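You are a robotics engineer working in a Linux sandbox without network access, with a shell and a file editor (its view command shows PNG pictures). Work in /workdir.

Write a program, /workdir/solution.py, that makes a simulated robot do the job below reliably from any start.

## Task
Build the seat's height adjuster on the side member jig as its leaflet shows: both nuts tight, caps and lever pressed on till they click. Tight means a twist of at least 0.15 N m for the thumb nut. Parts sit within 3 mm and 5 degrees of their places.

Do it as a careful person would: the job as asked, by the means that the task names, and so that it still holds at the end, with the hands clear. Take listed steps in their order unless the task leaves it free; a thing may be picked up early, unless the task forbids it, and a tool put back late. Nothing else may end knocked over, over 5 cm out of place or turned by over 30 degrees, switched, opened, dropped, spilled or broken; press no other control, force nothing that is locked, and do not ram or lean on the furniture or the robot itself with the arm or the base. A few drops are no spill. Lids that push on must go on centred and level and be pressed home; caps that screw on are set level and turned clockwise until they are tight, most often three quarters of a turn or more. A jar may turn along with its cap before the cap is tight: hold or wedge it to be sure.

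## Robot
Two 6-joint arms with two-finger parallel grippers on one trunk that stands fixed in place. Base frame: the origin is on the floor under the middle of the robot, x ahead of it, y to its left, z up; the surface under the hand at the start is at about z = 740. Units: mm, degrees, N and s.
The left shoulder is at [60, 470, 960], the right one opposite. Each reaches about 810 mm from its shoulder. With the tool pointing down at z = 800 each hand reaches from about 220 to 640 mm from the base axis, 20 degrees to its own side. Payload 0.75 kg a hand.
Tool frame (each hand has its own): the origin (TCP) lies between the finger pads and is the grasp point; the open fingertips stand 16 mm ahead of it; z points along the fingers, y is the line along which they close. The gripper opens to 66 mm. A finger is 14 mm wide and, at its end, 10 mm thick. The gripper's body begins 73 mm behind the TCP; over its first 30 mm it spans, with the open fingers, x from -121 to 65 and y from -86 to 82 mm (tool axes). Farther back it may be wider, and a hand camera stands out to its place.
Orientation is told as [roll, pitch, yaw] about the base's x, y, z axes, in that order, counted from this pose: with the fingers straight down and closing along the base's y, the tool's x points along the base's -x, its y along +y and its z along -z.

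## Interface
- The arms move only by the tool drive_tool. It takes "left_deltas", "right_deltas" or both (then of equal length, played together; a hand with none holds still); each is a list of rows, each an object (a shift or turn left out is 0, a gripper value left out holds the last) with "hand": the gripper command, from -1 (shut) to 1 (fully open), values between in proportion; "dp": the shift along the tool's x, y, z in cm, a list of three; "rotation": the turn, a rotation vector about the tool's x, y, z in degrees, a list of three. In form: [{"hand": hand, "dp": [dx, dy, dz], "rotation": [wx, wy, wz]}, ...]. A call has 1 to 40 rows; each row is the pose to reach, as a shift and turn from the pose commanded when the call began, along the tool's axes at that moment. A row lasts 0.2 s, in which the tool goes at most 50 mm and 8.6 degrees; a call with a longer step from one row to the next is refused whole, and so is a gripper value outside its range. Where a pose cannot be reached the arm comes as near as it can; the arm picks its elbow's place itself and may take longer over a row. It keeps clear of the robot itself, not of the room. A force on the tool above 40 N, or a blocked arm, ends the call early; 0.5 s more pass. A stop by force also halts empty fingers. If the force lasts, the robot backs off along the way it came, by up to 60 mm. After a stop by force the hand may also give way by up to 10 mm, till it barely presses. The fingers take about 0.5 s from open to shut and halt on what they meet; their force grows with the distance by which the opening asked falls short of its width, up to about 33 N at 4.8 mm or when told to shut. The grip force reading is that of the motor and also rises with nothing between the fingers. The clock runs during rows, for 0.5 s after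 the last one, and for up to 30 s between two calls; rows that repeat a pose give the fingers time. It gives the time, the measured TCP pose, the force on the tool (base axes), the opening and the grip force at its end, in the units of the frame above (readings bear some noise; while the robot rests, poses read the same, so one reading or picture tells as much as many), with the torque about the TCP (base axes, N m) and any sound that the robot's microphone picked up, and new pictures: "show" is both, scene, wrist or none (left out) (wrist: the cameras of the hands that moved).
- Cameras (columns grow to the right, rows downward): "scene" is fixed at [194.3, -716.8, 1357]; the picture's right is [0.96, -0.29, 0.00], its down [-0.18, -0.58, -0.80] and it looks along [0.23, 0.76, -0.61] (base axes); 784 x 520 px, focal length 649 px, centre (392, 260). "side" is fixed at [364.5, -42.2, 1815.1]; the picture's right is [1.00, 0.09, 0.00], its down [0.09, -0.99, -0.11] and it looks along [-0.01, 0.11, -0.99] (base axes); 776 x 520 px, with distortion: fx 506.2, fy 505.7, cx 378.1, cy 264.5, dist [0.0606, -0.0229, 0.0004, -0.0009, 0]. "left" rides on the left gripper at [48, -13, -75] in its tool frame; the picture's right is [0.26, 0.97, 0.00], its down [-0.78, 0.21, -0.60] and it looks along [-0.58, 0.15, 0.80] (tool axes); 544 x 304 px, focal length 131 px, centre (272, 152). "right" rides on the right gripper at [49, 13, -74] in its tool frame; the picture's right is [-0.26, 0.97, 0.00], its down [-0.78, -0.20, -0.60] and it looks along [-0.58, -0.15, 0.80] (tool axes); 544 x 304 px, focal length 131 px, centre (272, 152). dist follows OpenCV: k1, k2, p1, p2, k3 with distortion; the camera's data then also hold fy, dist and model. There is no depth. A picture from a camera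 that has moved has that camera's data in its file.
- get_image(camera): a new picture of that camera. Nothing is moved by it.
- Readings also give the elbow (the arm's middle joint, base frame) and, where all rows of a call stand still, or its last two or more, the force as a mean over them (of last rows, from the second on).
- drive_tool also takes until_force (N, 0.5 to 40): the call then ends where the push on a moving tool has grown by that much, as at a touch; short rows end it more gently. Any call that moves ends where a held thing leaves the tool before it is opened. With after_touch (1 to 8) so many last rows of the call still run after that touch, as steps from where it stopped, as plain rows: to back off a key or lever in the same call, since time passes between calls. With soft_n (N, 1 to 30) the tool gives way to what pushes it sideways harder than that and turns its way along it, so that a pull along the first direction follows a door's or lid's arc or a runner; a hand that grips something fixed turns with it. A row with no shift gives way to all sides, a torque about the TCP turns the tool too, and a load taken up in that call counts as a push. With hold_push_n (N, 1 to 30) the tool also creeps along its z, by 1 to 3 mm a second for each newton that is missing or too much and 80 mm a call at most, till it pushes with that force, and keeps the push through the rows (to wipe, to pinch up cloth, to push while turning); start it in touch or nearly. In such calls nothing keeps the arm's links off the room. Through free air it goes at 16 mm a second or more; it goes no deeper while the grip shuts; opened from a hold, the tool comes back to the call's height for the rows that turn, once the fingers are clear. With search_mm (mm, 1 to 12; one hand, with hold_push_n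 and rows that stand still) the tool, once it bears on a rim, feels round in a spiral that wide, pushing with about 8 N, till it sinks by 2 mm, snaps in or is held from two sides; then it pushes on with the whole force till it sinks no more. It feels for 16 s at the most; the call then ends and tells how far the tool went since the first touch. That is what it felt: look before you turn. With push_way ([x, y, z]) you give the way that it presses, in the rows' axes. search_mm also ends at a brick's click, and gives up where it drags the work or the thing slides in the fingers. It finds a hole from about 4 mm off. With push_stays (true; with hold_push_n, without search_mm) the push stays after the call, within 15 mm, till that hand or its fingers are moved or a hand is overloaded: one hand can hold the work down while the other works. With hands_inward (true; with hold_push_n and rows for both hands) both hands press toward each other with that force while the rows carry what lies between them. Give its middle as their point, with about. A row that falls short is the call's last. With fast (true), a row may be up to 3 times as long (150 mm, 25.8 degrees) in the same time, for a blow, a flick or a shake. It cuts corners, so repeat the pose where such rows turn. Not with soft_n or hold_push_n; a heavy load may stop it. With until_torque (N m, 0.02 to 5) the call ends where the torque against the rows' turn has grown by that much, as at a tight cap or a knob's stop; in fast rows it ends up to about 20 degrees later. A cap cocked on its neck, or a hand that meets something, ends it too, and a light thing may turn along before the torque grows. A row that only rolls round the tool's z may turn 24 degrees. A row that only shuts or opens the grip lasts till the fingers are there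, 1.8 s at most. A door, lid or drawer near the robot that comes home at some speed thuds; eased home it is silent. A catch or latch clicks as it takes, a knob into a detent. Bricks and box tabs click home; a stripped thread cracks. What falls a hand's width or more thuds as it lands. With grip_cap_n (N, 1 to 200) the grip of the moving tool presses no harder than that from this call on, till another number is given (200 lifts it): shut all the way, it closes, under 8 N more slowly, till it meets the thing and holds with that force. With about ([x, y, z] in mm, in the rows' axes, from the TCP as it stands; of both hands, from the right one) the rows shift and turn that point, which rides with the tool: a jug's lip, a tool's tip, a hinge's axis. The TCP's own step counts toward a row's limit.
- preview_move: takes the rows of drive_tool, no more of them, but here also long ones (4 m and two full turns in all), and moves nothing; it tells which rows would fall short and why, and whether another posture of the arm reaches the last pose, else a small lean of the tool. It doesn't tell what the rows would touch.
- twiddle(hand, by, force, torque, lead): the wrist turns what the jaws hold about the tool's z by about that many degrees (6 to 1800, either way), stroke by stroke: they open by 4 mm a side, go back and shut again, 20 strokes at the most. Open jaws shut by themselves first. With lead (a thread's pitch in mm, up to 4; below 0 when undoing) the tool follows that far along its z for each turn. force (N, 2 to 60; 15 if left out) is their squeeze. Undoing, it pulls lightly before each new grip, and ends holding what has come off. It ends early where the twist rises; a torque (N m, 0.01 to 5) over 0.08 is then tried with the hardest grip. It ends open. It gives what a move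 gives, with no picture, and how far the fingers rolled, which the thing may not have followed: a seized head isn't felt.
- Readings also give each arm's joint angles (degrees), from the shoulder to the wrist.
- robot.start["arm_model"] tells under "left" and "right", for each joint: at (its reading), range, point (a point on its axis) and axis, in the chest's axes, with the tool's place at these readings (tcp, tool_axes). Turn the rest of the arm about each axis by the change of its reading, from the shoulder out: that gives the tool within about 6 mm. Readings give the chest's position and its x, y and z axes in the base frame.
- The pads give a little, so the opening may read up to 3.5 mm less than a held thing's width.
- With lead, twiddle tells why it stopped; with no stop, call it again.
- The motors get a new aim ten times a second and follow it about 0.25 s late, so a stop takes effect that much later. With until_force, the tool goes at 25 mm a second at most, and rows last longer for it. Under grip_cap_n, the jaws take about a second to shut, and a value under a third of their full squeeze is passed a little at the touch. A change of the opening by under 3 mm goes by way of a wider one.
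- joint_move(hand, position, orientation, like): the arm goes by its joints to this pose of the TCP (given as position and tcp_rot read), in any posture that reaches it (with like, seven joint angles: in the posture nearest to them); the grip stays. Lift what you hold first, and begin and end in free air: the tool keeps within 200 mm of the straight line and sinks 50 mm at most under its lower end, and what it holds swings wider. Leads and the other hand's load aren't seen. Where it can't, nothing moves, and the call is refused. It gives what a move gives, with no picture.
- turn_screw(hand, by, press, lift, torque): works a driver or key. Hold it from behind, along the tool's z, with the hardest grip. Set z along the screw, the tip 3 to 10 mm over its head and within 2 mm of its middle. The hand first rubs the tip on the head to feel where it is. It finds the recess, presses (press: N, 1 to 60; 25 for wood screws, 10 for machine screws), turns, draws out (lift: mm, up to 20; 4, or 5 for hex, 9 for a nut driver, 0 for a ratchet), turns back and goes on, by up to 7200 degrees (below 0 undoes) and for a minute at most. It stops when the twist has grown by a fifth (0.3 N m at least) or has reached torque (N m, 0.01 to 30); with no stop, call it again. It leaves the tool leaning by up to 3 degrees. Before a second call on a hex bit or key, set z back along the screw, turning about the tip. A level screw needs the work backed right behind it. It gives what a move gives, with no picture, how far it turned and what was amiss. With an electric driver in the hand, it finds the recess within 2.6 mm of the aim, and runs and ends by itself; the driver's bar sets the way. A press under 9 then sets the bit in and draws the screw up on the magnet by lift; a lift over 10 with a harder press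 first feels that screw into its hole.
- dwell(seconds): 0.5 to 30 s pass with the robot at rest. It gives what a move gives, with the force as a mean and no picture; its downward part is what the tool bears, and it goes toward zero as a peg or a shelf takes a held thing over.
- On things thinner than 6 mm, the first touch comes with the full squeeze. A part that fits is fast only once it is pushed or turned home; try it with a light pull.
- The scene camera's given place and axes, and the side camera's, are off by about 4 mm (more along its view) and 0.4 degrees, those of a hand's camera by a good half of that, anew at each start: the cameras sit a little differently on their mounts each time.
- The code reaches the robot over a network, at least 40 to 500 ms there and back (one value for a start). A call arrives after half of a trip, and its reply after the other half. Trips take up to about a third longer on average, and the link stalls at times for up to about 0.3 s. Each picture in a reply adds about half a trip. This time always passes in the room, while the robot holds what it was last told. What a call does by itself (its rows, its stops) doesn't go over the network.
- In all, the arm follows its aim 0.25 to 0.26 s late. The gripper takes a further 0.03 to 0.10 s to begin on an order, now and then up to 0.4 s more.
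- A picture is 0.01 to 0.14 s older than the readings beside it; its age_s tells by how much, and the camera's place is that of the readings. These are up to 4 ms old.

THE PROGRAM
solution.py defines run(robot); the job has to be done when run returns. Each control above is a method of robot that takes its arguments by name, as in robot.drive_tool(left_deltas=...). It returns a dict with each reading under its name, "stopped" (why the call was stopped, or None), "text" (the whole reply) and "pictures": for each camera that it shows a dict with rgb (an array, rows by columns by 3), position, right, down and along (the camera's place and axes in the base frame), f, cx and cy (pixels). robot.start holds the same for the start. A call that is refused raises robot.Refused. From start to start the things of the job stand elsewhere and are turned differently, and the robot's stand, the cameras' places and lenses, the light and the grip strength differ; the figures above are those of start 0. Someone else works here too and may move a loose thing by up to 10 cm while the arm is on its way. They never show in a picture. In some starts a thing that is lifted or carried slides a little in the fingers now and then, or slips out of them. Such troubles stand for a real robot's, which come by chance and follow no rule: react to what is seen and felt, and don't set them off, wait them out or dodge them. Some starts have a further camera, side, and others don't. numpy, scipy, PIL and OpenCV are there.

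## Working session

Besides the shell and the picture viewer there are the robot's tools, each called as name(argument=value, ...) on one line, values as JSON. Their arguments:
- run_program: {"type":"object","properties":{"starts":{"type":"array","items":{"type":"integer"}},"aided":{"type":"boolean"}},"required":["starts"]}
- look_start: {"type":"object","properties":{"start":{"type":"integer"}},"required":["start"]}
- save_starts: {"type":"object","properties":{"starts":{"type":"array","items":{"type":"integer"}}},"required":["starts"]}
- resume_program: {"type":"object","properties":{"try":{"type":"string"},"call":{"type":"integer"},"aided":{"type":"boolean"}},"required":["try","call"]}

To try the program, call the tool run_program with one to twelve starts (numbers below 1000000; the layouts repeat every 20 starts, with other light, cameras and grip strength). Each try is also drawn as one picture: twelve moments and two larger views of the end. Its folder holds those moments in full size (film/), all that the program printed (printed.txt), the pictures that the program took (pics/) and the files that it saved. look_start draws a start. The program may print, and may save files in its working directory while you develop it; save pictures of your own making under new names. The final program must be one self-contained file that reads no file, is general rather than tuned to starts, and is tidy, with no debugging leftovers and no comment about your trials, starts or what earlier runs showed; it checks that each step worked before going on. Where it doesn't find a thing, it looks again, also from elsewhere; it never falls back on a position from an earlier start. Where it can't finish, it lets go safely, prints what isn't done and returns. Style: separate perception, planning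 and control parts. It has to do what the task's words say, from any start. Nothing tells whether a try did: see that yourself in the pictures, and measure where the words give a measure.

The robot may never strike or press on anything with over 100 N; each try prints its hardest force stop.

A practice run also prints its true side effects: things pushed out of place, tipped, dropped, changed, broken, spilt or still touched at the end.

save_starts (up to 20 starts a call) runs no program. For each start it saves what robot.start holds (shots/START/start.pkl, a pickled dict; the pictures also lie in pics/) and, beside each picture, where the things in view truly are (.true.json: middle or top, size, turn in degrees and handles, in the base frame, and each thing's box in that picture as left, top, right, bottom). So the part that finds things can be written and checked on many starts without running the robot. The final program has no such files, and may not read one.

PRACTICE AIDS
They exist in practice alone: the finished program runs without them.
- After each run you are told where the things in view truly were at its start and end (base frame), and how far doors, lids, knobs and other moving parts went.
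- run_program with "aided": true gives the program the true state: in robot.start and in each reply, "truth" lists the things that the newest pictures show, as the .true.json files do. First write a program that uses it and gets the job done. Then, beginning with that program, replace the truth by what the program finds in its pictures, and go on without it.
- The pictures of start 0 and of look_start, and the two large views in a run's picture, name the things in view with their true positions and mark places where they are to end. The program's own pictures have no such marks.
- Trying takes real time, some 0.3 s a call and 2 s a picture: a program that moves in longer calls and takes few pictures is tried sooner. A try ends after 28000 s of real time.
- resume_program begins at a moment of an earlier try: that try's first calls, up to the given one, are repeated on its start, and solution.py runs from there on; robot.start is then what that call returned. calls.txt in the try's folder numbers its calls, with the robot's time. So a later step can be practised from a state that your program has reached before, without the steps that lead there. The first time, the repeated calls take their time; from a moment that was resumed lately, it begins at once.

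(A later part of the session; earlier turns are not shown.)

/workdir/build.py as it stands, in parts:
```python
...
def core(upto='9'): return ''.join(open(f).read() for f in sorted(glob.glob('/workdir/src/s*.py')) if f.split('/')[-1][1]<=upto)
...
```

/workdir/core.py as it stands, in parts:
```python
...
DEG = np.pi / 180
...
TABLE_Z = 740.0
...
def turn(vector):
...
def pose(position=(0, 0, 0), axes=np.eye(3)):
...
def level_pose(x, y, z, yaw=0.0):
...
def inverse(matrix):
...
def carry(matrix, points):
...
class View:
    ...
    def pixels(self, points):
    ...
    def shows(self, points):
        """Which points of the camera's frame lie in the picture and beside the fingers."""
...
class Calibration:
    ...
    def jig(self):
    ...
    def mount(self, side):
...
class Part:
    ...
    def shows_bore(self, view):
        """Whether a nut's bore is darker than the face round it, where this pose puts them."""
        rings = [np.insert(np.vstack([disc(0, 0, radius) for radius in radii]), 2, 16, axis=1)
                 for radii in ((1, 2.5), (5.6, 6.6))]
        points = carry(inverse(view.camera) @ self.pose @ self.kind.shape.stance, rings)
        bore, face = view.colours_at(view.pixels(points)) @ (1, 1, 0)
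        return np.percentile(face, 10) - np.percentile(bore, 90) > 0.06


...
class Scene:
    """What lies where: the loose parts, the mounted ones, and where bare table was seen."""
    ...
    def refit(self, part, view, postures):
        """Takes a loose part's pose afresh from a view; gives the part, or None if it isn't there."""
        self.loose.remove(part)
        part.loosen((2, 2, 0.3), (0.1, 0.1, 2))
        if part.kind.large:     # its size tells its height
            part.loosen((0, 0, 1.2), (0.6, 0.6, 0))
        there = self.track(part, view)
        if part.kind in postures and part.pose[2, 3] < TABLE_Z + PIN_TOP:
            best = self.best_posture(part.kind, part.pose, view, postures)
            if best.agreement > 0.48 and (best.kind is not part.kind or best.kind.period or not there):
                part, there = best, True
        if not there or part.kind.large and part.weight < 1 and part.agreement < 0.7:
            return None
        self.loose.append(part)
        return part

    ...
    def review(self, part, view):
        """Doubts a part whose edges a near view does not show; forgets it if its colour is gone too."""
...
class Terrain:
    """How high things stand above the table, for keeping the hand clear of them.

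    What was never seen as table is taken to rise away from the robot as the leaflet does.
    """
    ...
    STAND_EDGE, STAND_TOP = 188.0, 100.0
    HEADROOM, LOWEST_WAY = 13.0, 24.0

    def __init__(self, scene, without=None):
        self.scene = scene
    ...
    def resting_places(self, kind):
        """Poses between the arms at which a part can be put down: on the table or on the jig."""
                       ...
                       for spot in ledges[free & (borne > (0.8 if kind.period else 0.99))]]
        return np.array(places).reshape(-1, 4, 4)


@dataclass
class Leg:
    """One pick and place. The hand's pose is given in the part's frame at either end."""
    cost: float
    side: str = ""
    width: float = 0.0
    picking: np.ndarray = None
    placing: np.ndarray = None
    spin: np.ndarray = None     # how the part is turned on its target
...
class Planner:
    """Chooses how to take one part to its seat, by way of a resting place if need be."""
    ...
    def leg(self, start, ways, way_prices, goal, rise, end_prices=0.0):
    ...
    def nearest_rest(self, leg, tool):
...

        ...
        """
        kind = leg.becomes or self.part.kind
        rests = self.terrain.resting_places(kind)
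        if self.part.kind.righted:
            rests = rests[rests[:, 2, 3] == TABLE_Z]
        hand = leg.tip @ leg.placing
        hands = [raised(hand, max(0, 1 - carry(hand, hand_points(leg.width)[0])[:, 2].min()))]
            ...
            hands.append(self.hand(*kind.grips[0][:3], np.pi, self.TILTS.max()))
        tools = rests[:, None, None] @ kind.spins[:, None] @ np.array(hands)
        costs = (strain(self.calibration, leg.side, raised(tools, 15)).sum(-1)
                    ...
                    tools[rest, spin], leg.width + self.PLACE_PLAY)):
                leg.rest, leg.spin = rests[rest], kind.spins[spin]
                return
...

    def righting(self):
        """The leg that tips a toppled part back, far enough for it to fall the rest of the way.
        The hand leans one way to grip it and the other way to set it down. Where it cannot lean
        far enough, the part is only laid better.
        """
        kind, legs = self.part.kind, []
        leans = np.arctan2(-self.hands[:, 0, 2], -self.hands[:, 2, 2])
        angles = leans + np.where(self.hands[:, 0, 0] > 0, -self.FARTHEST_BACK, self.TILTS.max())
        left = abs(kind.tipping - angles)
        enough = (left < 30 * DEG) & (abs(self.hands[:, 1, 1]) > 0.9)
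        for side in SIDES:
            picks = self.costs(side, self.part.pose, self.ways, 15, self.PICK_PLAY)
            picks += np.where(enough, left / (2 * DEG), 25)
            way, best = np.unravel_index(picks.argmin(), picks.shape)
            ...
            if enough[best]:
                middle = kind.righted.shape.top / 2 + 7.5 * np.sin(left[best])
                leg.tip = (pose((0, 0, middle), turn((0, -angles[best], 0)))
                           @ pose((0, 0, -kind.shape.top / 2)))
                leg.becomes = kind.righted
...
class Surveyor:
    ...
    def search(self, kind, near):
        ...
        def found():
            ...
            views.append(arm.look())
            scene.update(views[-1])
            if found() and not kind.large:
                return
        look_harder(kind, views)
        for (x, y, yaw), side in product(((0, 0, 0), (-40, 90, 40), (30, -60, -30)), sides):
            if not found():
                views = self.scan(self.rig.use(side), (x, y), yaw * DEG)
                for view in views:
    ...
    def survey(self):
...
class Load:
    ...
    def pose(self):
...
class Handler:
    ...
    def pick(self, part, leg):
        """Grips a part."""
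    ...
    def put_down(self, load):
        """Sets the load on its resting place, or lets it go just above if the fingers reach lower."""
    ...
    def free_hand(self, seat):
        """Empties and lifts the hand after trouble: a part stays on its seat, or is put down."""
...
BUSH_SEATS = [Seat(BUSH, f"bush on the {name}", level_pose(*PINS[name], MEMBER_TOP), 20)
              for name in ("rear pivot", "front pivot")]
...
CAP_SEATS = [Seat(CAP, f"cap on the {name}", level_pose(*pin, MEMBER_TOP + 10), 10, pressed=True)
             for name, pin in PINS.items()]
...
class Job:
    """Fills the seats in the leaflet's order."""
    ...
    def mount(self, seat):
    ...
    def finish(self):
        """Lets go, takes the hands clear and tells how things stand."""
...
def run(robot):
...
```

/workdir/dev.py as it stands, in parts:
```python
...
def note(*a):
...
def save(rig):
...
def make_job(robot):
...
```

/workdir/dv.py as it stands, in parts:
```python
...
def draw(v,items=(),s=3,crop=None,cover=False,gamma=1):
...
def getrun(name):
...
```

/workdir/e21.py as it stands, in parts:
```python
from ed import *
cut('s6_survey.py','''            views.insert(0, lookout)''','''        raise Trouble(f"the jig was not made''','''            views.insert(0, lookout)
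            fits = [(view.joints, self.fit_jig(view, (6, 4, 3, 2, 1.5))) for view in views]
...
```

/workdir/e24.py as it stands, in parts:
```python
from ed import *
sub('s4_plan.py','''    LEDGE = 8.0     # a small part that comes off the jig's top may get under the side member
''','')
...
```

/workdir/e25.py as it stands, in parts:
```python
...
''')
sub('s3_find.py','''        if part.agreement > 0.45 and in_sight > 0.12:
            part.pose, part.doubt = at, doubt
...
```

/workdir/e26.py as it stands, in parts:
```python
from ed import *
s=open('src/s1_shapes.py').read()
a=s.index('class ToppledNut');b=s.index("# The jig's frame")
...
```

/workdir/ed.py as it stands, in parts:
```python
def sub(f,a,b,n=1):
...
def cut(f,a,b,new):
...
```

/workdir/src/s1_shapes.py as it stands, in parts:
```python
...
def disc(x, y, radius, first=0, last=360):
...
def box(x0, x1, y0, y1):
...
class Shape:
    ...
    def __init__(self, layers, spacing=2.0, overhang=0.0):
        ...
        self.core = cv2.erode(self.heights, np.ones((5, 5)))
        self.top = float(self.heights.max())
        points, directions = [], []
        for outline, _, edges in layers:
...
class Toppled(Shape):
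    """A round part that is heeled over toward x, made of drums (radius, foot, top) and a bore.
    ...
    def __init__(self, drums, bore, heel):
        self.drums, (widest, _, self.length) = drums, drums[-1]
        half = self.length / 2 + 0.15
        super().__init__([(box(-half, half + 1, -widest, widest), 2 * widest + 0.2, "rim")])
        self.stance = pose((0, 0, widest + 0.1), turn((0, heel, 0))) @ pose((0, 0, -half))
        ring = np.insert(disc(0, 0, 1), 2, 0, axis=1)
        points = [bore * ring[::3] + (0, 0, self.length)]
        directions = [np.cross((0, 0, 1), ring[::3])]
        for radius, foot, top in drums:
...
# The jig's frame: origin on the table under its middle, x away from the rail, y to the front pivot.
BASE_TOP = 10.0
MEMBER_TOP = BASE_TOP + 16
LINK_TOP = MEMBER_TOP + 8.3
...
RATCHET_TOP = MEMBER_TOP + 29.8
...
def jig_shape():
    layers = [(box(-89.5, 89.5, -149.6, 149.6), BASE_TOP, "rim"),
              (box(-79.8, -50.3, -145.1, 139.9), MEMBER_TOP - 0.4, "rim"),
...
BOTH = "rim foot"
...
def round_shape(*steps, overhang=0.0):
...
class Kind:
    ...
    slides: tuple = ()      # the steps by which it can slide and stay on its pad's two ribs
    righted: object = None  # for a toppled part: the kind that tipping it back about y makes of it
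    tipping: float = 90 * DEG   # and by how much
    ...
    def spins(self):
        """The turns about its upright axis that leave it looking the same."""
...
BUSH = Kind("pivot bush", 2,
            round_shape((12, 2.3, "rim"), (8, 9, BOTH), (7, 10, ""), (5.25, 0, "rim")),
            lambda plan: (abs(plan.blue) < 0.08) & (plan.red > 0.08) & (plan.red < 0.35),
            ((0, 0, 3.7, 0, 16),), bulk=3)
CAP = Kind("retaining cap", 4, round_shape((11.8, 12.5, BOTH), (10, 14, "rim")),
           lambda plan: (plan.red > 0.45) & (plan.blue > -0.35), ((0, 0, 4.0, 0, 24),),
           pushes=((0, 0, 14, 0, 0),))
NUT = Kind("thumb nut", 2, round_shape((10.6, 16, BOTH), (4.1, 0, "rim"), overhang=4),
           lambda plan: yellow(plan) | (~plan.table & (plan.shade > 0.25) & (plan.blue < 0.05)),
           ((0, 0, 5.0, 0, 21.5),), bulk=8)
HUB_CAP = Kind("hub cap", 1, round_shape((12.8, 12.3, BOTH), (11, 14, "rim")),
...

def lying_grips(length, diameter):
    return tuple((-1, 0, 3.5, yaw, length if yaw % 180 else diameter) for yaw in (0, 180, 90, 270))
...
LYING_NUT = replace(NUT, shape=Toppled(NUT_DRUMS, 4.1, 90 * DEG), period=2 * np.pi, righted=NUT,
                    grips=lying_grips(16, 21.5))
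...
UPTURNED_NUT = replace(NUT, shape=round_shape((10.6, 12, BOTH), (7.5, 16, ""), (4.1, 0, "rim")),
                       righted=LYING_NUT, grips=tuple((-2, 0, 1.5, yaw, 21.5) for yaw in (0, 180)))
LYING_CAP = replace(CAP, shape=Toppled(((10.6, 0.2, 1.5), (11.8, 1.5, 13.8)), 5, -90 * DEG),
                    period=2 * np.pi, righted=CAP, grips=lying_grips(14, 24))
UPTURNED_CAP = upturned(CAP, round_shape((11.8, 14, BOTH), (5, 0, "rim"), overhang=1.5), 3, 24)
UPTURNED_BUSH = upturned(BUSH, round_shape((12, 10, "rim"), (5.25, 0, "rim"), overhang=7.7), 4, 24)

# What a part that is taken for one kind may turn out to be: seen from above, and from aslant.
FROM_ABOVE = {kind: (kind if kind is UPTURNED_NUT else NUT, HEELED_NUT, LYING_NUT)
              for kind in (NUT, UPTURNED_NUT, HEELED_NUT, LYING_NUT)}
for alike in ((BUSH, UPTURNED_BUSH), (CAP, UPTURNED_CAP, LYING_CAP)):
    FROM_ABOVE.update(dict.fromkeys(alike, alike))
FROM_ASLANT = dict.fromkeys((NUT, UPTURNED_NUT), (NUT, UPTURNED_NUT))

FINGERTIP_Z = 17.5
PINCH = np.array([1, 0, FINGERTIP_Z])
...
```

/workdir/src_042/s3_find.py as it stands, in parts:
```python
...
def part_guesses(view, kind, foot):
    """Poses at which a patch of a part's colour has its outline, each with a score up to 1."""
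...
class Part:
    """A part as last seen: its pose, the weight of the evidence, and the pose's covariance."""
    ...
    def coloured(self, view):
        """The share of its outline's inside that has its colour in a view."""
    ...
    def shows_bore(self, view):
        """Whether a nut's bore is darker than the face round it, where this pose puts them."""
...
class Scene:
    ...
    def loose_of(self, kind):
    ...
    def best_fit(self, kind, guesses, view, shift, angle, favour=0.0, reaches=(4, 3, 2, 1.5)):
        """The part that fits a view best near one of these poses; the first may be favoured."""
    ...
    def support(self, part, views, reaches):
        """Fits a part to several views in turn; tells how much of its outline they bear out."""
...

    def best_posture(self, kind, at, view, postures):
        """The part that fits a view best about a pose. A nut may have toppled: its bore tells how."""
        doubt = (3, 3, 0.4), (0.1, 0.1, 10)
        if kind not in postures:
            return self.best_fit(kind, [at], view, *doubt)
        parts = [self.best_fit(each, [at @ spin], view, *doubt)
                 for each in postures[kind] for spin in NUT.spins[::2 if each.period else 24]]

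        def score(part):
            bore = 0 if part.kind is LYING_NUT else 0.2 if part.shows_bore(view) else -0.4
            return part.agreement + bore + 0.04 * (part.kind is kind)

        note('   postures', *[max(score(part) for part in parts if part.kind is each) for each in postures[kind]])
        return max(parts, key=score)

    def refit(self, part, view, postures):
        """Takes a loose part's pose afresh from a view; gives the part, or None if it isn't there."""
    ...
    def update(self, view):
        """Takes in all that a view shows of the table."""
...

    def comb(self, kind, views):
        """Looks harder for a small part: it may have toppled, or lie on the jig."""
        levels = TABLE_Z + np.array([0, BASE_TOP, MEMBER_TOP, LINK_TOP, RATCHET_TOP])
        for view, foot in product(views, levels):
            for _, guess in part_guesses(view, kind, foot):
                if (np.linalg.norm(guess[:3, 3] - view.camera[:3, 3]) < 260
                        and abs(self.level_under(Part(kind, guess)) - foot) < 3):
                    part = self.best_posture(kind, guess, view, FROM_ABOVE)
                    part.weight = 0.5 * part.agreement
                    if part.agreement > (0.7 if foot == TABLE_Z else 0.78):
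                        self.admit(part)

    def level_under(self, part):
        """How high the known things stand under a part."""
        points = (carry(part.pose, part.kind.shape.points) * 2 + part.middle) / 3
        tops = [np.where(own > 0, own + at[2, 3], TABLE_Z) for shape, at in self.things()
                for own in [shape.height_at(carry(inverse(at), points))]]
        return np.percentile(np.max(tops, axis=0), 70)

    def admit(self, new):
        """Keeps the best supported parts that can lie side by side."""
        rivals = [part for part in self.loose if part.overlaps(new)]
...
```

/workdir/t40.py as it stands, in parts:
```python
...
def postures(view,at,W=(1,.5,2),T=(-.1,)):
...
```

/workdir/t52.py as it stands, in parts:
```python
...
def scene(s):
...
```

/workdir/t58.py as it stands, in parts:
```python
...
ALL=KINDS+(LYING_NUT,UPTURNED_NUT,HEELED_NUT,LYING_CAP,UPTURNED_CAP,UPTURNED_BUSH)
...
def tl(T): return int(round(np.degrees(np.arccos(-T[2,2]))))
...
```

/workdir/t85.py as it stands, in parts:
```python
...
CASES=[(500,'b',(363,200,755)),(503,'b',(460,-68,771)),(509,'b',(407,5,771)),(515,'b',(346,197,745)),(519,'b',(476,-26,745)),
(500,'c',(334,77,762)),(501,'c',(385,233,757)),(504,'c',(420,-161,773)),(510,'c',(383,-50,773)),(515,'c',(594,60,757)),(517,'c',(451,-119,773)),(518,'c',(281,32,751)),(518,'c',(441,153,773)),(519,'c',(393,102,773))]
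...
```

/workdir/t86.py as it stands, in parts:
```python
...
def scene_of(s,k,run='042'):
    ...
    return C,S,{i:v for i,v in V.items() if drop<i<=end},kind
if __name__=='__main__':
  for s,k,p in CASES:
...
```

```bash
cd /workdir && cat > e27.py <<'E'
from ed import *
cut('s1_shapes.py','for alike in ((BUSH','FINGERTIP_Z = ','''FROM_ABOVE.update(dict.fromkeys((CAP, UPTURNED_CAP, LYING_CAP), (CAP, UPTURNED_CAP, LYING_CAP)))
FROM_ASLANT = {kind: pair for pair in ((NUT, UPTURNED_NUT), (BUSH, UPTURNED_BUSH)) for kind in pair}

''')
cut('s3_find.py','    def best_posture','    def refit','''    def best_posture(self, kind, at, view, postures):
        """The part that fits a view best about a pose: a small one may have toppled."""
        doubt = (3, 3, 0.4), (0.1, 0.1, 10)
        parts = [self.best_fit(each, [at @ spin], view, *doubt) for each in postures.get(kind, [kind])
                 for spin in NUT.spins[::2 if each.period else 24]]

        def score(part):
            if kind.name != NUT.name:
                return part.agreement + 0.12 * (part.kind is kind)
            bore = 0 if part.kind is LYING_NUT else 0.2 if part.shows_bore(view) else -0.4
            return part.agreement + bore + 0.04 * (part.kind is kind)

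        note('   postures', *[max(score(part) for part in parts if part.kind is each) for each in postures.get(kind, [kind])])
        return max(parts, key=score)

''')
cut('s3_find.py','    def comb','    def level_under','''    def comb(self, kind, views):
        """Finds small parts by several views together: they may have toppled, or lie on the jig."""
        levels = TABLE_Z + np.array([0, BASE_TOP, MEMBER_TOP, LINK_TOP, RATCHET_TOP])
        for view, foot in product(views, levels):
            for _, guess in part_guesses(view, kind, foot):
                part = Part(kind, guess)
                if (np.linalg.norm(guess[:3, 3] - view.camera[:3, 3]) > 260
                        or abs(self.level_under(part) - foot) > 3
                        or any(np.linalg.norm((other.pose - guess)[:2, 3]) < 14
                               for other in self.mounted if other.kind is kind)):
                    continue
                parts = [self.best_posture(kind, guess, view, FROM_ABOVE)]
                parts += [self.best_fit(each, [guess], view, (4, 4, 0.4), 0.1)
                          for each in FROM_ASLANT.get(parts[0].kind, ())[1:]]
                part = max(parts, key=lambda each: self.support(each, views, (3, 2, 1.5)))
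                part.weight = 0.5 * part.agreement
                note('   combed', part.kind.righted is not None, part.middle, *[each.agreement for each in parts], part.coloured(view))
                if part.agreement > 0.62:
                    self.admit(part)

''')
E
python3 e27.py && cat > t89.py <<'E'
from t86 import *
import time
def tool(C,v): return C.tool(v.side,v.joints)
for s,k,p in CASES:
    C,S,V,kind=scene_of(s,k);p=np.array(p,float)
    vs=[v for v in V.values() if abs(tool(C,v)[2,3]-870)<7 and v.gap>60][:5]
    if len(vs)<3: vs=sorted([v for v in V.values() if v.gap>60],key=lambda v:np.linalg.norm(v.camera[:3,3]-p))[:5]
    print('==',s,k,p,len(vs));core.note=lambda *a:a[0]=='   combed' and print('   ','TRUE' if np.linalg.norm(a[2][:2]-p[:2])<14 else '    ',a[1],a[2],np.array(a[3:]))
    t=time.time();S.comb(kind,vs);core.note=lambda *a:None
    print('  ->',[(ALL.index(q.kind),q.middle,round(q.agreement,2)) for q in S.loose_of(kind)],round(time.time()-t,1),flush=True)
E
timeout 570 python3 t89.py
```

```text
== 500 b [363. 200. 755.] 5
         False [300.96 289.09 740.59] [0.9  0.56 1.  ]
    TRUE True [358.57 201.14 750.72] [0.45 1.   1.  ]
         False [300.98 289.03 740.67] [0.9 0.6 1. ]
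         False [300.98 289.05 740.65] [0.91 0.58 0.97]
  -> [(13, array([358.57, 201.14, 750.72]), np.float64(1.0))] 3.6
== 503 b [460. -68. 771.] 5
    TRUE False [457.43 -67.09 765.32] [0.93 0.73 0.94]
         True [267.69 -61.35 739.99] [0.33 0.37 1.  ]
    TRUE False [457.54 -67.23 771.21] [0.75 0.57 0.86]
    TRUE False [457.23 -65.37 772.34] [0.68 0.57 0.92]
  -> [(0, array([457.43, -67.09, 765.32]), np.float64(0.93))] 3.6
== 509 b [407.   5. 771.] 5
    TRUE False [407.43   6.9  766.72] [0.89 0.73 0.83]
    TRUE False [406.69   6.05 772.3 ] [0.71 0.67 0.95]
  -> [(0, array([407.43,   6.9 , 766.72]), np.float64(0.89))] 2.8
== 515 b [346. 197. 745.] 5
    TRUE True [347.75 196.06 740.65] [0.41 0.98 0.93]
         False [268.05 152.7  740.03] [0.35 0.34 0.98]
         True [268.96 111.2  740.01] [0.25 0.29 1.  ]
         True [269.26  86.87 739.91] [0.27 0.35 1.  ]
         True [567.12 105.59 738.54] [0.57 0.55 0.73]
  -> [(13, array([347.75, 196.06, 740.65]), np.float64(0.98))] 3.3
== 519 b [476. -26. 745.] 5
         False [508.82 -36.03 740.16] [0.4  0.38 1.  ]
         False [652.04  -3.33 740.02] [0.56 0.44 0.99]
         False [651.25   9.11 740.  ] [0.66 0.56 0.97]
         True [508.11 -36.47 740.09] [0.39 0.42 0.99]
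         False [428.54 135.55 740.33] [0.92 0.48 0.97]
  -> [(0, array([428.54, 135.55, 740.33]), np.float64(0.92))] 3.2
== 500 c [334.  77. 762.] 5
    TRUE True [330.3   77.69 749.94] [0.77 0.94]
         True [320.35  73.52 774.18] [0.47 0.77]
    TRUE False [326.94  71.48 774.29] [0.33 0.63]
  -> [(11, array([330.3 ,  77.69, 749.94]), np.float64(0.77))] 3.9
== 501 c [385. 233. 757.] 5
         False [324.88 367.31 740.86] [0.78 1.  ]
    TRUE True [382.45 237.34 751.49] [0.86 1.  ]
    TRUE True [378.87 235.55 765.2 ] [0.56 1.  ]
    TRUE True [380.85 243.83 765.86] [0.46 0.91]
    TRUE True [379.81 229.83 766.21] [0.4  0.86]
  -> [(1, array([324.88, 367.31, 740.86]), np.float64(0.78)), (12, array([382.45, 237.34, 751.49]), np.float64(0.86))] 5.9
== 504 c [ 420. -161.  773.] 5
    TRUE False [ 419.   -163.33  765.55] [0.73 1.  ]
  -> [(1, array([ 419.  , -163.33,  765.55]), np.float64(0.73))] 2.4
== 510 c [383. -50. 773.] 5
    TRUE False [384.09 -50.63 765.32] [0.7  0.94]
  -> [(1, array([384.09, -50.63, 765.32]), np.float64(0.7))] 2.0
== 515 c [594.  60. 757.] 5
  -> [] 1.9
== 517 c [ 451. -119.  773.] 0
  -> [] 0.0
== 518 c [281.  32. 751.] 5
         False [426.99 196.77 739.88] [0.16 1.  ]
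         True [435.45 147.55 764.87] [0.64 0.99]
         True [451.64 158.49 739.96] [0.26 1.  ]
    TRUE True [282.67  27.6  741.1 ] [0.86 0.98]
    TRUE True [277.92  29.42 766.25] [0.45 0.68]
  -> [(11, array([435.45, 147.55, 764.87]), np.float64(0.64)), (11, array([282.67,  27.6 , 741.1 ]), np.float64(0.86))] 5.4
== 518 c [441. 153. 773.] 5
         False [426.99 196.77 739.88] [0.16 1.  ]
    TRUE True [435.45 147.55 764.87] [0.64 0.99]
    TRUE True [451.64 158.49 739.96] [0.26 1.  ]
         True [282.67  27.6  741.1 ] [0.86 0.98]
         True [277.92  29.42 766.25] [0.45 0.68]
  -> [(11, array([435.45, 147.55, 764.87]), np.float64(0.64)), (11, array([282.67,  27.6 , 741.1 ]), np.float64(0.86))] 5.7
```

```bash
cd /workdir && cat > t90.py <<'E'
from t86 import *
def crops(run,p,lo,hi,n=7,r0=28):
    d,C,V=getrun(run);p=np.array(p,float)
    vs=[i for i,v in V.items() if lo<=i<=hi and v.shows(carry(inverse(v.camera),p[None]))[0]]
    ims=[]
    for i in vs[:n]:
        v=V[i];u=v.pixels(carry(inverse(v.camera),p[None]))[0];r=131*r0/carry(inverse(v.camera),p)[2]
        im=cv2.resize(cv2.getRectSubPix(draw(v,[],1,gamma=.8),(int(2*r),int(2*r)),tuple(u)),(190,190),interpolation=cv2.INTER_CUBIC);cv2.putText(im,f'{run[-3:]}:{i}',(2,12),0,.45,(0,255,0),1);ims.append(im)
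    return np.hstack(ims+[np.zeros((190,190,3),np.uint8)]*(n-len(ims)))
if __name__=='__main__':
  cv2.imwrite('v/a.png',np.vstack([crops('042_start519',(508,-36,745),70,118),crops('042_start519',(508,-36,745),119,140),crops('042_start518',(438,150,773),320,400),crops('042_start515',(594,60,757),197,300)]))
E
python3 t90.py
```

```text
(no output)
```

View /workdir/v/a.png

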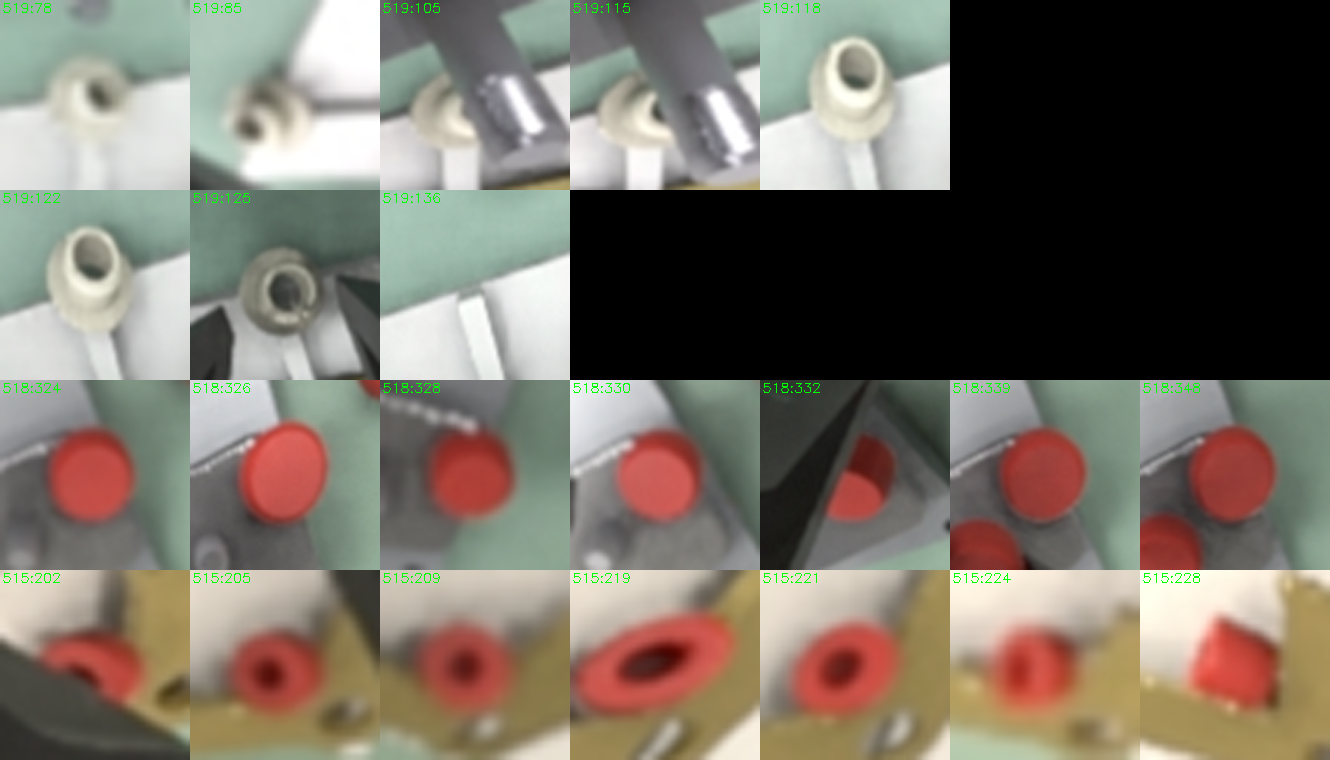

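```bash
cd /workdir && cat > e28.py <<'E'
from ed import *
sub('s1_shapes.py',"        self.top = float(self.heights.max())\n","        self.top = self.length = float(self.heights.max())\n")
sub('s1_shapes.py','''        self.drums, (widest, _, self.length) = drums, drums[-1]
        half = self.length / 2 + 0.15
        super().__init__([(box(-half, half + 1, -widest, widest), 2 * widest + 0.2, "rim")])
''','''        widest, _, length = drums[-1]
        half = length / 2 + 0.15
        super().__init__([(box(-half, half + 1, -widest, widest), 2 * widest + 0.2, "rim")])
        self.drums, self.length = drums, length
''')
sub('s1_shapes.py',"(0, 0, self.length)]\n","(0, 0, length)]\n")
sub('s1_shapes.py',"    righted: object = None ","    bored: bool = None      # whether its top is open, where that tells how it lies\n    righted: object = None ")
sub('s1_shapes.py',"""((0, 0, 4.0, 0, 24),),
           pushes=((0, 0, 14, 0, 0),))""","""((0, 0, 4.0, 0, 24),),
           pushes=((0, 0, 14, 0, 0),), bored=False)""")
sub('s1_shapes.py',"((0, 0, 5.0, 0, 21.5),), bulk=8)","((0, 0, 5.0, 0, 21.5),), bulk=8, bored=True)")
cut('s1_shapes.py','def lying_grips','# What a part that is taken','''def lying(kind, shape, length, diameter):
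    grips = tuple((-1, 0, 3.5, yaw, length if yaw % 180 else diameter) for yaw in (0, 180, 90, 270))
    return replace(kind, shape=shape, grips=grips, period=2 * np.pi, bored=None, righted=kind)


def grips_across(x, height, width):
    return tuple((x, 0, height, yaw, width) for yaw in (0, 180))


NUT_DRUMS = ((7.5, 0.2, 3.8), (10.6, 3.8, 15.7))
LYING_NUT = lying(NUT, Toppled(NUT_DRUMS, 4.1, 90 * DEG), 16, 21.5)
HEELED_NUT = replace(LYING_NUT, shape=Toppled(NUT_DRUMS, 4.1, 52 * DEG), bored=True,
                     grips=grips_across(0, 4.5, 21.5), tipping=52 * DEG)
UPTURNED_NUT = replace(NUT, shape=round_shape((10.6, 12, BOTH), (7.5, 16, ""), (4.1, 0, "rim")),
                       grips=grips_across(-2, 1.5, 21.5), righted=LYING_NUT)
LYING_CAP = lying(CAP, Toppled(((10.6, 0.2, 1.5), (11.8, 1.5, 13.8)), 5, -90 * DEG), 14, 24)
UPTURNED_CAP = replace(CAP, shape=round_shape((11.8, 14, BOTH), (5, 0, "rim"), overhang=1.5),
                       grips=grips_across(-1, 3, 24), bored=True, righted=CAP, tipping=np.pi)
UPTURNED_BUSH = replace(BUSH, shape=round_shape((12, 10, "rim"), (5.25, 0, "rim"), overhang=7.7),
                        grips=grips_across(-1, 4, 24), bulk=9, righted=BUSH, tipping=np.pi)
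POSTURES = {NUT: (NUT, UPTURNED_NUT, HEELED_NUT, LYING_NUT), CAP: (CAP, UPTURNED_CAP, LYING_CAP),
            BUSH: (BUSH, UPTURNED_BUSH)}

''')
sub('s1_shapes.py','''              for kind in (NUT, UPTURNED_NUT, HEELED_NUT, LYING_NUT)}
FROM_ABOVE.update(dict.fromkeys((CAP, UPTURNED_CAP, LYING_CAP), (CAP, UPTURNED_CAP, LYING_CAP)))
''','''              for kind in POSTURES[NUT]} | dict.fromkeys(POSTURES[CAP], POSTURES[CAP])
''')
sub('s1_shapes.py','''{kind: pair for pair in ((NUT, UPTURNED_NUT), (BUSH, UPTURNED_BUSH)) for kind in pair}''','''{kind: pair for pair in ((NUT, UPTURNED_NUT), POSTURES[BUSH]) for kind in pair}''')
sub('s3_find.py','''"""Whether a nut's bore is darker than the face round it, where this pose puts them."""
        rings = [np.insert(np.vstack([disc(0, 0, radius) for radius in radii]), 2, 16, axis=1)
                 for radii in ((1, 2.5), (5.6, 6.6))]
        points = carry(inverse(view.camera) @ self.pose @ self.kind.shape.stance, rings)''','''"""Whether the middle of its top face is darker than a ring round that."""
        shape = self.kind.shape
        rings = [np.insert(np.vstack([disc(0, 0, inner), disc(0, 0, outer)]), 2, shape.length, 1)
                 for inner, outer in ((1, 2.5), (5.6, 6.6))]
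        points = carry(inverse(view.camera) @ self.pose @ shape.stance, rings)''')
cut('s3_find.py','    def best_posture','    def refit','''    def each_posture(self, kinds, at, view):
        """For each of these postures of a small part, how it fits a view best about a pose."""
        def score(part):
            told = part.kind.bored is not None
            return part.agreement + told * (0.2 if part.shows_bore(view) == part.kind.bored else -0.4)

        scores = {}
        for kind in kinds:
            part = max((self.best_fit(kind, [at @ spin], view, (3, 3, 0.4), (0.1, 0.1, 10))
                        for spin in NUT.spins[::2 if kind.period else 24]), key=score)
            scores[part] = score(part)
        note('   postures', *scores.values())
        return scores

''')
sub('s3_find.py','''            best = self.best_posture(part.kind, part.pose, view, postures)
''','''            scores = self.each_posture(postures[part.kind], part.pose, view)
            best = max(scores, key=lambda each: scores[each] + 0.04 * (each.kind is part.kind))
''')
cut('s3_find.py','                parts = [self.best_posture','    def level_under','''                parts = self.each_posture(POSTURES.get(kind, [kind]), guess, view)
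                part = max(parts, key=lambda each: self.support(each, views, (3, 2, 1.5)))
                part.weight = 0.5 * part.agreement
                note('   combed', part.kind.righted is not None, part.middle, *[each.agreement for each in parts], part.coloured(view))
                if part.agreement > (0.62 if kind is CAP else 0.7):
                    self.admit(part)

''')
sub('s6_survey.py','''            scene.update(views[-1])
            if found() and not kind.large:
                return
''','''            scene.update(views[-1])
            for part, view in product(scene.loose_of(kind), views[:-1]):
                if part in scene.loose and not kind.large:
                    scene.review(part, view)
            if len(views) > 1 and found() and not kind.large:
                return
''')
sub('s4_plan.py','''        return np.array(places).reshape(-1, 4, 4)
''','''        return np.array(places).reshape(-1, 4, 4)

    def brinks(self):
        """Poses on bare table that face an end of the base plate, where that is bare too."""
        places = self.scene.calibration.jig @ np.array(
            [level_pose(x, end * (BASE_END + self.LANDING), 0, -end * np.pi / 2)
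             for x in range(-70, 75, 5) for end in (1, -1)])
        grid = np.mgrid[-20:26:3, -15:16:3, 0:1].reshape(3, -1).T
        allowed = (BASE_TOP + 1.5) * (grid[:, 0] > self.LANDING - 4)
        return places[[(self.at(self.heights, carry(at, grid)) <= allowed).all() for at in places]]
''')
sub('s4_plan.py',"    HEADROOM, LOWEST_WAY = 13.0, 24.0\n","    HEADROOM, LOWEST_WAY = 13.0, 24.0\n    LANDING = 14.0      # how far from the base plate a part lands that tumbles off its edge\n")
sub('s1_shapes.py',"BASE_TOP = 10.0\n","BASE_TOP, BASE_END = 10.0, 149.6\n")
sub('s1_shapes.py',"box(-89.5, 89.5, -149.6, 149.6)","box(-89.5, 89.5, -BASE_END, BASE_END)")
sub('s4_plan.py','''        rests = self.terrain.resting_places(kind)
        if self.part.kind.righted:
            rests = rests[rests[:, 2, 3] == TABLE_Z]
''','''        rests, spins = self.terrain.resting_places(kind), kind.spins
        if leg.becomes and self.part.kind.tipping == np.pi:
            rests, spins = self.terrain.brinks(), spins[:1]
        elif self.part.kind.righted:
            rests = rests[rests[:, 2, 3] == TABLE_Z]
''')
sub('s4_plan.py',"tools = rests[:, None, None] @ kind.spins[:, None] @ np.array(hands)","tools = rests[:, None, None] @ spins[:, None] @ np.array(hands)")
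sub('s4_plan.py',"leg.rest, leg.spin = rests[rest], kind.spins[spin]","leg.rest, leg.spin = rests[rest], spins[spin]")
sub('s4_plan.py','''        far enough, the part is only laid better.
        """
        kind, legs = self.part.kind, []
''','''        far enough, the part is only laid better. A part that needs half a turn is set on the edge
        of the base plate, and makes the rest of it as it tumbles off.
        """
        kind, legs = self.part.kind, []
        tumbling = kind.tipping == np.pi
''')
sub('s4_plan.py','''        left = abs(kind.tipping - angles)
        enough = (left < 30 * DEG) & (abs(self.hands[:, 1, 1]) > 0.9)
''','''        left = abs(kind.tipping - angles)
        enough = (left < (115 if tumbling else 30) * DEG) & (abs(self.hands[:, 1, 1]) > 0.9)
''')
sub('s4_plan.py',"picks += np.where(enough, left / (2 * DEG), 25)","picks += np.where(enough, left / (2 * DEG), 25 + 45 * tumbling)")
sub('s4_plan.py','''                middle = kind.righted.shape.top / 2 + 7.5 * np.sin(left[best])
                leg.tip = (pose((0, 0, middle), turn((0, -angles[best], 0)))
''','''                middle = np.array([0, 0, kind.righted.shape.top / 2 + 7.5 * np.sin(left[best])])
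                middle += np.array([Terrain.LANDING + 0.5, 0, BASE_TOP]) * tumbling
                leg.tip = (pose(middle, turn((0, -angles[best], 0)))
''')
E
python3 e28.py && cat > t88.py <<'E'
# posture scores on ordinary views of upright parts
from t58 import *
import core,glob
core.note=lambda *a:None
R={BUSH:[],CAP:[]}
for run in sorted(glob.glob('runs/041*'))+sorted(glob.glob('runs/039*'))+sorted(glob.glob('runs/037*')):
    d,C,V=getrun(run[5:]);S=Scene(C);last=None
    for i,v in V.items():
        for k,at in v.e.get('parts',[])[:1]:
            kind=ALL[k];at=v.camera@at;at=level_pose(*at[:3,3])
            if kind is CAP and v.gap>60 or kind is BUSH and 22<v.gap<40:
                R[kind].append(list(S.each_posture(POSTURES[kind],at,v).values())+[int(run[5:8]),int(run[-3:]),i])
for kind,r in R.items():
    r=np.array(r);print(kind.name,len(r),np.percentile(r[:,:-3],[0,5,50,95,100],axis=0));lead=r[:,1:-3].max(1)-r[:,0];print(r[np.argsort(-lead)[:8]])
E
(timeout 550 python3 t88.py > o88.txt 2>&1 &) ; sleep 3; timeout 570 python3 t89.py; cat o88.txt
```

```text
== 500 b [363. 200. 755.] 5
         False [300.96 289.09 740.59] [0.9  0.57 1.  ]
    TRUE True [358.57 201.14 750.71] [0.45 1.   1.  ]
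         False [300.98 289.03 740.67] [0.9 0.6 1. ]
         False [300.98 289.05 740.65] [0.91 0.58 0.97]
  -> [(13, array([358.57, 201.14, 750.71]), np.float64(1.0))] 3.4
== 503 b [460. -68. 771.] 5
    TRUE False [457.43 -67.09 765.32] [0.93 0.76 0.94]
         True [267.7  -61.34 739.98] [0.33 0.38 1.  ]
    TRUE False [457.54 -67.23 771.21] [0.75 0.56 0.86]
    TRUE False [457.23 -65.37 772.34] [0.68 0.58 0.92]
  -> [(0, array([457.43, -67.09, 765.32]), np.float64(0.93))] 4.0
== 509 b [407.   5. 771.] 5
    TRUE False [407.43   6.9  766.72] [0.89 0.73 0.83]
    TRUE False [406.69   6.05 772.3 ] [0.71 0.67 0.95]
  -> [(0, array([407.43,   6.9 , 766.72]), np.float64(0.89))] 3.0
== 515 b [346. 197. 745.] 5
    TRUE True [347.75 196.06 740.65] [0.41 0.98 0.93]
         True [266.6  150.02 739.86] [0.35 0.35 0.95]
         True [269.43 110.94 740.02] [0.25 0.27 1.  ]
         True [269.28  86.81 739.99] [0.27 0.35 1.  ]
         False [570.14 103.39 739.48] [0.57 0.53 0.74]
  -> [(13, array([347.75, 196.06, 740.65]), np.float64(0.98))] 3.7
== 519 b [476. -26. 745.] 5
         False [508.82 -36.03 740.16] [0.4  0.37 1.  ]
         False [652.04  -3.33 740.02] [0.56 0.43 0.99]
         False [651.25   9.11 740.  ] [0.66 0.57 0.97]
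         False [508.27 -37.49 740.37] [0.39 0.36 1.  ]
         True [653.64   6.76 740.05] [0.61 0.64 0.73]
         False [428.54 135.55 740.33] [0.92 0.47 0.97]
  -> [(0, array([428.54, 135.55, 740.33]), np.float64(0.92))] 4.0
== 500 c [334.  77. 762.] 5
    TRUE True [330.3   77.69 749.94] [0.41 0.39 0.77 0.94]
         True [320.35  73.52 774.18] [0.31 0.3  0.47 0.77]
    TRUE False [326.94  71.48 774.29] [0.33 0.31 0.33 0.63]
  -> [(11, array([330.3 ,  77.69, 749.94]), np.float64(0.77))] 5.6
== 501 c [385. 233. 757.] 5
         False [324.88 367.31 740.86] [0.78 0.61 0.72 1.  ]
    TRUE True [382.45 237.34 751.49] [0.56 0.86 0.57 1.  ]
    TRUE True [378.87 235.55 765.2 ] [0.41 0.56 0.45 0.97]
    TRUE True [379.81 242.77 765.63] [0.38 0.48 0.46 0.94]
    TRUE True [379.81 229.83 766.21] [0.36 0.38 0.4  0.86]
  -> [(1, array([324.88, 367.31, 740.86]), np.float64(0.78)), (12, array([382.45, 237.34, 751.49]), np.float64(0.86))] 7.6
== 504 c [ 420. -161.  773.] 5
    TRUE False [ 419.   -163.33  765.55] [0.73 0.45 0.53 1.  ]
  -> [(1, array([ 419.  , -163.33,  765.55]), np.float64(0.73))] 2.7
== 510 c [383. -50. 773.] 5
    TRUE False [384.09 -50.63 765.32] [0.7  0.37 0.47 0.94]
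  -> [(1, array([384.09, -50.63, 765.32]), np.float64(0.7))] 2.6
== 515 c [594.  60. 757.] 5
  -> [] 1.9
== 517 c [ 451. -119.  773.] 0
  -> [] 0.0
== 518 c [281.  32. 751.] 5
         False [426.99 196.77 739.88] [0.16 0.15 0.16 1.  ]
         False [437.39 149.02 766.61] [0.72 0.53 0.64 1.  ]
    TRUE True [282.67  27.6  741.1 ] [0.4  0.35 0.86 0.98]
    TRUE True [279.2   29.73 766.06] [0.28 0.48 0.45 0.5 ]
  -> [(1, array([437.39, 149.02, 766.61]), np.float64(0.72)), (11, array([282.67,  27.6 , 741.1 ]), np.float64(0.86))] 5.8
pivot bush 84 [[0.12 0.21]
 [0.43 0.32]
 [0.91 0.48]
 [0.96 0.86]
 [1.   0.93]]
[[  0.12   0.21  41.   519.    64.  ]
 [  0.9    0.92  41.   514.   100.  ]
 [  0.91   0.9   39.   503.    83.  ]
 [  0.91   0.9   41.   512.    64.  ]
 [  0.34   0.31  37.   423.   166.  ]
 [  0.97   0.93  41.   517.    44.  ]
 [  0.38   0.34  37.   423.   116.  ]
 [  0.62   0.58  39.   504.   147.  ]]
retaining cap 146 [[0.72 0.07 0.37]
 [0.8  0.18 0.42]
 [1.   0.32 0.52]
 [1.2  0.38 0.61]
 [1.2  0.38 0.68]]
[[  0.75   0.18   0.52  41.   523.   233.  ]
 [  0.78   0.24   0.53  41.   517.   161.  ]
 [  0.77   0.17   0.5   41.   523.   292.  ]
 [  0.79   0.15   0.51  39.   509.   202.  ]
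 [  0.74   0.23   0.46  37.   412.   280.  ]
 [  0.72   0.22   0.44  37.   424.   373.  ]
 [  0.9    0.18   0.58  37.   439.   268.  ]
 [  0.83   0.07   0.51  39.   510.   213.  ]]
```

```bash
cd /workdir && cat > e29.py <<'E'
from ed import *
sub('s3_find.py','''            best = max(scores, key=lambda each: scores[each] + 0.04 * (each.kind is part.kind))
''','''            favour = 0.15 if part.kind in POSTURES[BUSH] else 0.04
            best = max(scores, key=lambda each: scores[each] + favour * (each.kind is part.kind))
''')
sub('s3_find.py','''                part.weight = 0.5 * part.agreement
                note('   combed''','''                part.weight, part.pose[2, 3] = 0.5 * part.agreement, foot
                note('   combed''')
E
python3 e29.py; cat > x20.py <<'E'
FAKES={'b':replace(BUSH,grips=grips_across(-1,4.2,16),righted=UPTURNED_BUSH,tipping=np.pi),
       'u':replace(CAP,grips=grips_across(-1,3,24),righted=UPTURNED_CAP,tipping=np.pi),
       'l':replace(CAP,grips=grips_across(-1,3,24),righted=LYING_CAP)}
def topple(job,kind,how):
    fake=FAKES[how];opts=[]
    for part in job.scene.loose_of(kind):
        part.kind=fake;opts.append((part,Planner(job.scene,part).righting()));part.kind=kind
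    opts=[o for o in opts if o[1].becomes]
    part,leg=min(opts,key=lambda o:o[1].cost)
    if how=='b': leg.tip=pose((-2.5,0,1))@leg.tip
    note('TOPPLE',how,leg.side,leg.cost,part.middle,leg.rest[:3,3])
    load=job.handler.pick(part,leg);job.handler.put_down(load)
    job.last_seen=job.scene.loose.pop().middle
    keep=job.scene.loose_of(kind)
    return keep
def run(robot):
    job=make_job(robot)
    Job.TRIES=7
    try:
        job.surveyor.survey()
        for how,seat in (('b',BUSH_SEATS[1]),('u',CAP_SEATS[3]),('l',CAP_SEATS[2])):
            job.to_do=[seat]
            try:
                others=topple(job,seat.kind,how)
                for o in others: o.kind=replace(o.kind,name='other');o.weight=5
                job.mount(seat);note('RECOVERED',how);print('RECOVERED',how)
            except (Trouble,ValueError) as t:
                note('GAVE UP',how,t);print('GAVE UP',how,t)
                with suppress(Trouble): job.handler.free_hand(seat)
            job.scene.loose=[p for p in job.scene.loose if p.kind.name!=seat.kind.name]
            for o in job.scene.loose:
                if o.kind.name=='other': o.kind=seat.kind;o.weight=.8
    finally:
        save(job.rig)
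    job.to_do=[];job.finish()
E
python3 build.py dev.py x20.py; python3 -c "import solution"; cat > t91.py <<'E'
from t58 import *
import core
core.note=lambda *a:None
for s in (512,513,514,515,516,517,518,522,523,524,527):
    S,C=load(f'041_start{s}',0);out=[]
    for kind,up in((BUSH,UPTURNED_BUSH),(CAP,UPTURNED_CAP),(CAP,LYING_CAP)):
      for p in S.loose_of(kind)[:2]:
        p.kind=up;leg=Planner(S,p).righting();p.kind=kind
        out.append((leg.side[:1],round(float(leg.cost),1),leg.becomes is not None,tl(leg.picking) if leg.side else 0,np.round(carry(inverse(C.jig),leg.rest[:3,3])[:2]).tolist() if leg.side else 0))
    print(s,out)
E
ls runs/041_start512; timeout 500 python3 t91.py
```

```text
calls.txt
ck_0.txt
ck_1.txt
ck_10.txt
ck_11.txt
ck_12.txt
ck_2.txt
ck_3.txt
ck_4.txt
ck_5.txt
ck_6.txt
ck_7.txt
ck_8.txt
ck_9.txt
film
film.png
log.pkl
notes.txt
pics
printed.txt
solution.py
512 [('l', inf, False, 0, [-89.0, 233.0]), ('r', 59.1, True, 44, [60.0, -164.0]), ('', inf, False, 0, 0), ('r', 59.2, True, 24, [60.0, -164.0]), ('l', 11.1, True, 31, [15.0, 339.0]), ('l', 11.4, True, 31, [-59.0, 233.0])]
513 [('r', inf, False, 0, [-47.0, -199.0]), ('r', inf, False, 0, [-47.0, -199.0]), ('l', 60.1, True, 40, [-30.0, 164.0]), ('r', inf, False, 0, [-47.0, -199.0]), ('l', 15.1, True, 40, [-45.0, 176.0]), ('l', 9.7, True, 31, [-60.0, 206.0])]
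514 [('r', inf, False, 0, [-65.0, -192.0]), ('r', inf, False, 0, [-65.0, -192.0]), ('r', inf, False, 0, [-65.0, -192.0]), ('r', 57.7, True, 44, [-20.0, -164.0]), ('l', 9.8, True, 31, [24.0, 228.0]), ('l', 14.6, True, 24, [-21.0, 213.0])]
515 [('r', inf, False, 0, [-49.0, -190.0]), ('l', 59.4, True, 44, [-35.0, 164.0]), ('r', inf, False, 0, [-49.0, -190.0]), ('r', inf, False, 0, [-49.0, -190.0]), ('l', 9.7, True, 31, [-22.0, 230.0]), ('l', 24.4, True, 30, [38.0, 201.0])]
516 [('r', 77.9, False, 40, [32.0, -221.0]), ('l', 59.1, True, 40, [-35.0, 164.0]), ('r', inf, False, 0, [-58.0, -192.0]), ('r', inf, False, 0, [-58.0, -192.0]), ('l', 9.8, True, 31, [28.0, 214.0]), ('l', 9.7, True, 31, [-47.0, 229.0])]
517 [('r', 57.7, True, 44, [45.0, -164.0]), ('r', 58.2, True, 31, [70.0, -164.0]), ('r', 58.1, True, 44, [70.0, -164.0]), ('r', 56.5, True, 31, [70.0, -164.0]), ('l', 25.4, False, 6, [-19.0, 307.0]), ('l', 25.2, False, 0, [-33.0, 277.0])]
518 [('r', inf, False, 0, [-74.0, -204.0]), ('r', inf, False, 0, [-74.0, -204.0]), ('r', inf, False, 0, [-74.0, -204.0]), ('r', 60.9, True, 24, [50.0, -164.0]), ('l', 11.6, True, 31, [-33.0, 217.0]), ('l', 14.0, True, 24, [-93.0, 201.0])]
522 [('r', inf, False, 0, [-43.0, -182.0]), ('r', inf, False, 0, [-43.0, -182.0]), ('r', inf, False, 0, [-43.0, -182.0]), ('l', 70.7, False, 6, [-58.0, 193.0]), ('l', 9.6, True, 31, [92.0, 208.0]), ('l', 25.7, False, 6, [-59.0, 192.0])]
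523 [('r', 58.5, True, 31, [70.0, -164.0]), ('r', inf, False, 0, [-2.0, -201.0]), ('r', inf, False, 0, [-47.0, -185.0]), ('r', 59.0, True, 44, [35.0, -164.0]), ('l', 9.6, True, 31, [15.0, 309.0]), ('l', 9.7, True, 31, [-45.0, 220.0])]
524 [('l', 54.6, True, 31, [-15.0, 164.0]), ('l', 55.4, True, 31, [-30.0, 164.0]), ('l', 55.1, True, 31, [-20.0, 164.0]), ('l', 54.9, True, 31, [-20.0, 164.0]), ('l', 26.5, False, 24, [7.0, 342.0]), ('l', 15.9, True, 24, [-36.0, 237.0])]
527 [('r', inf, False, 0, [-93.0, -232.0]), ('r', 57.5, True, 44, [-25.0, -164.0]), ('r', inf, False, 0, [-93.0, -232.0]), ('r', inf, False, 0, [-93.0, -232.0]), ('l', 9.6, True, 31, [-93.0, -217.0]), ('l', 9.6, True, 31, [-93.0, -217.0])]
```

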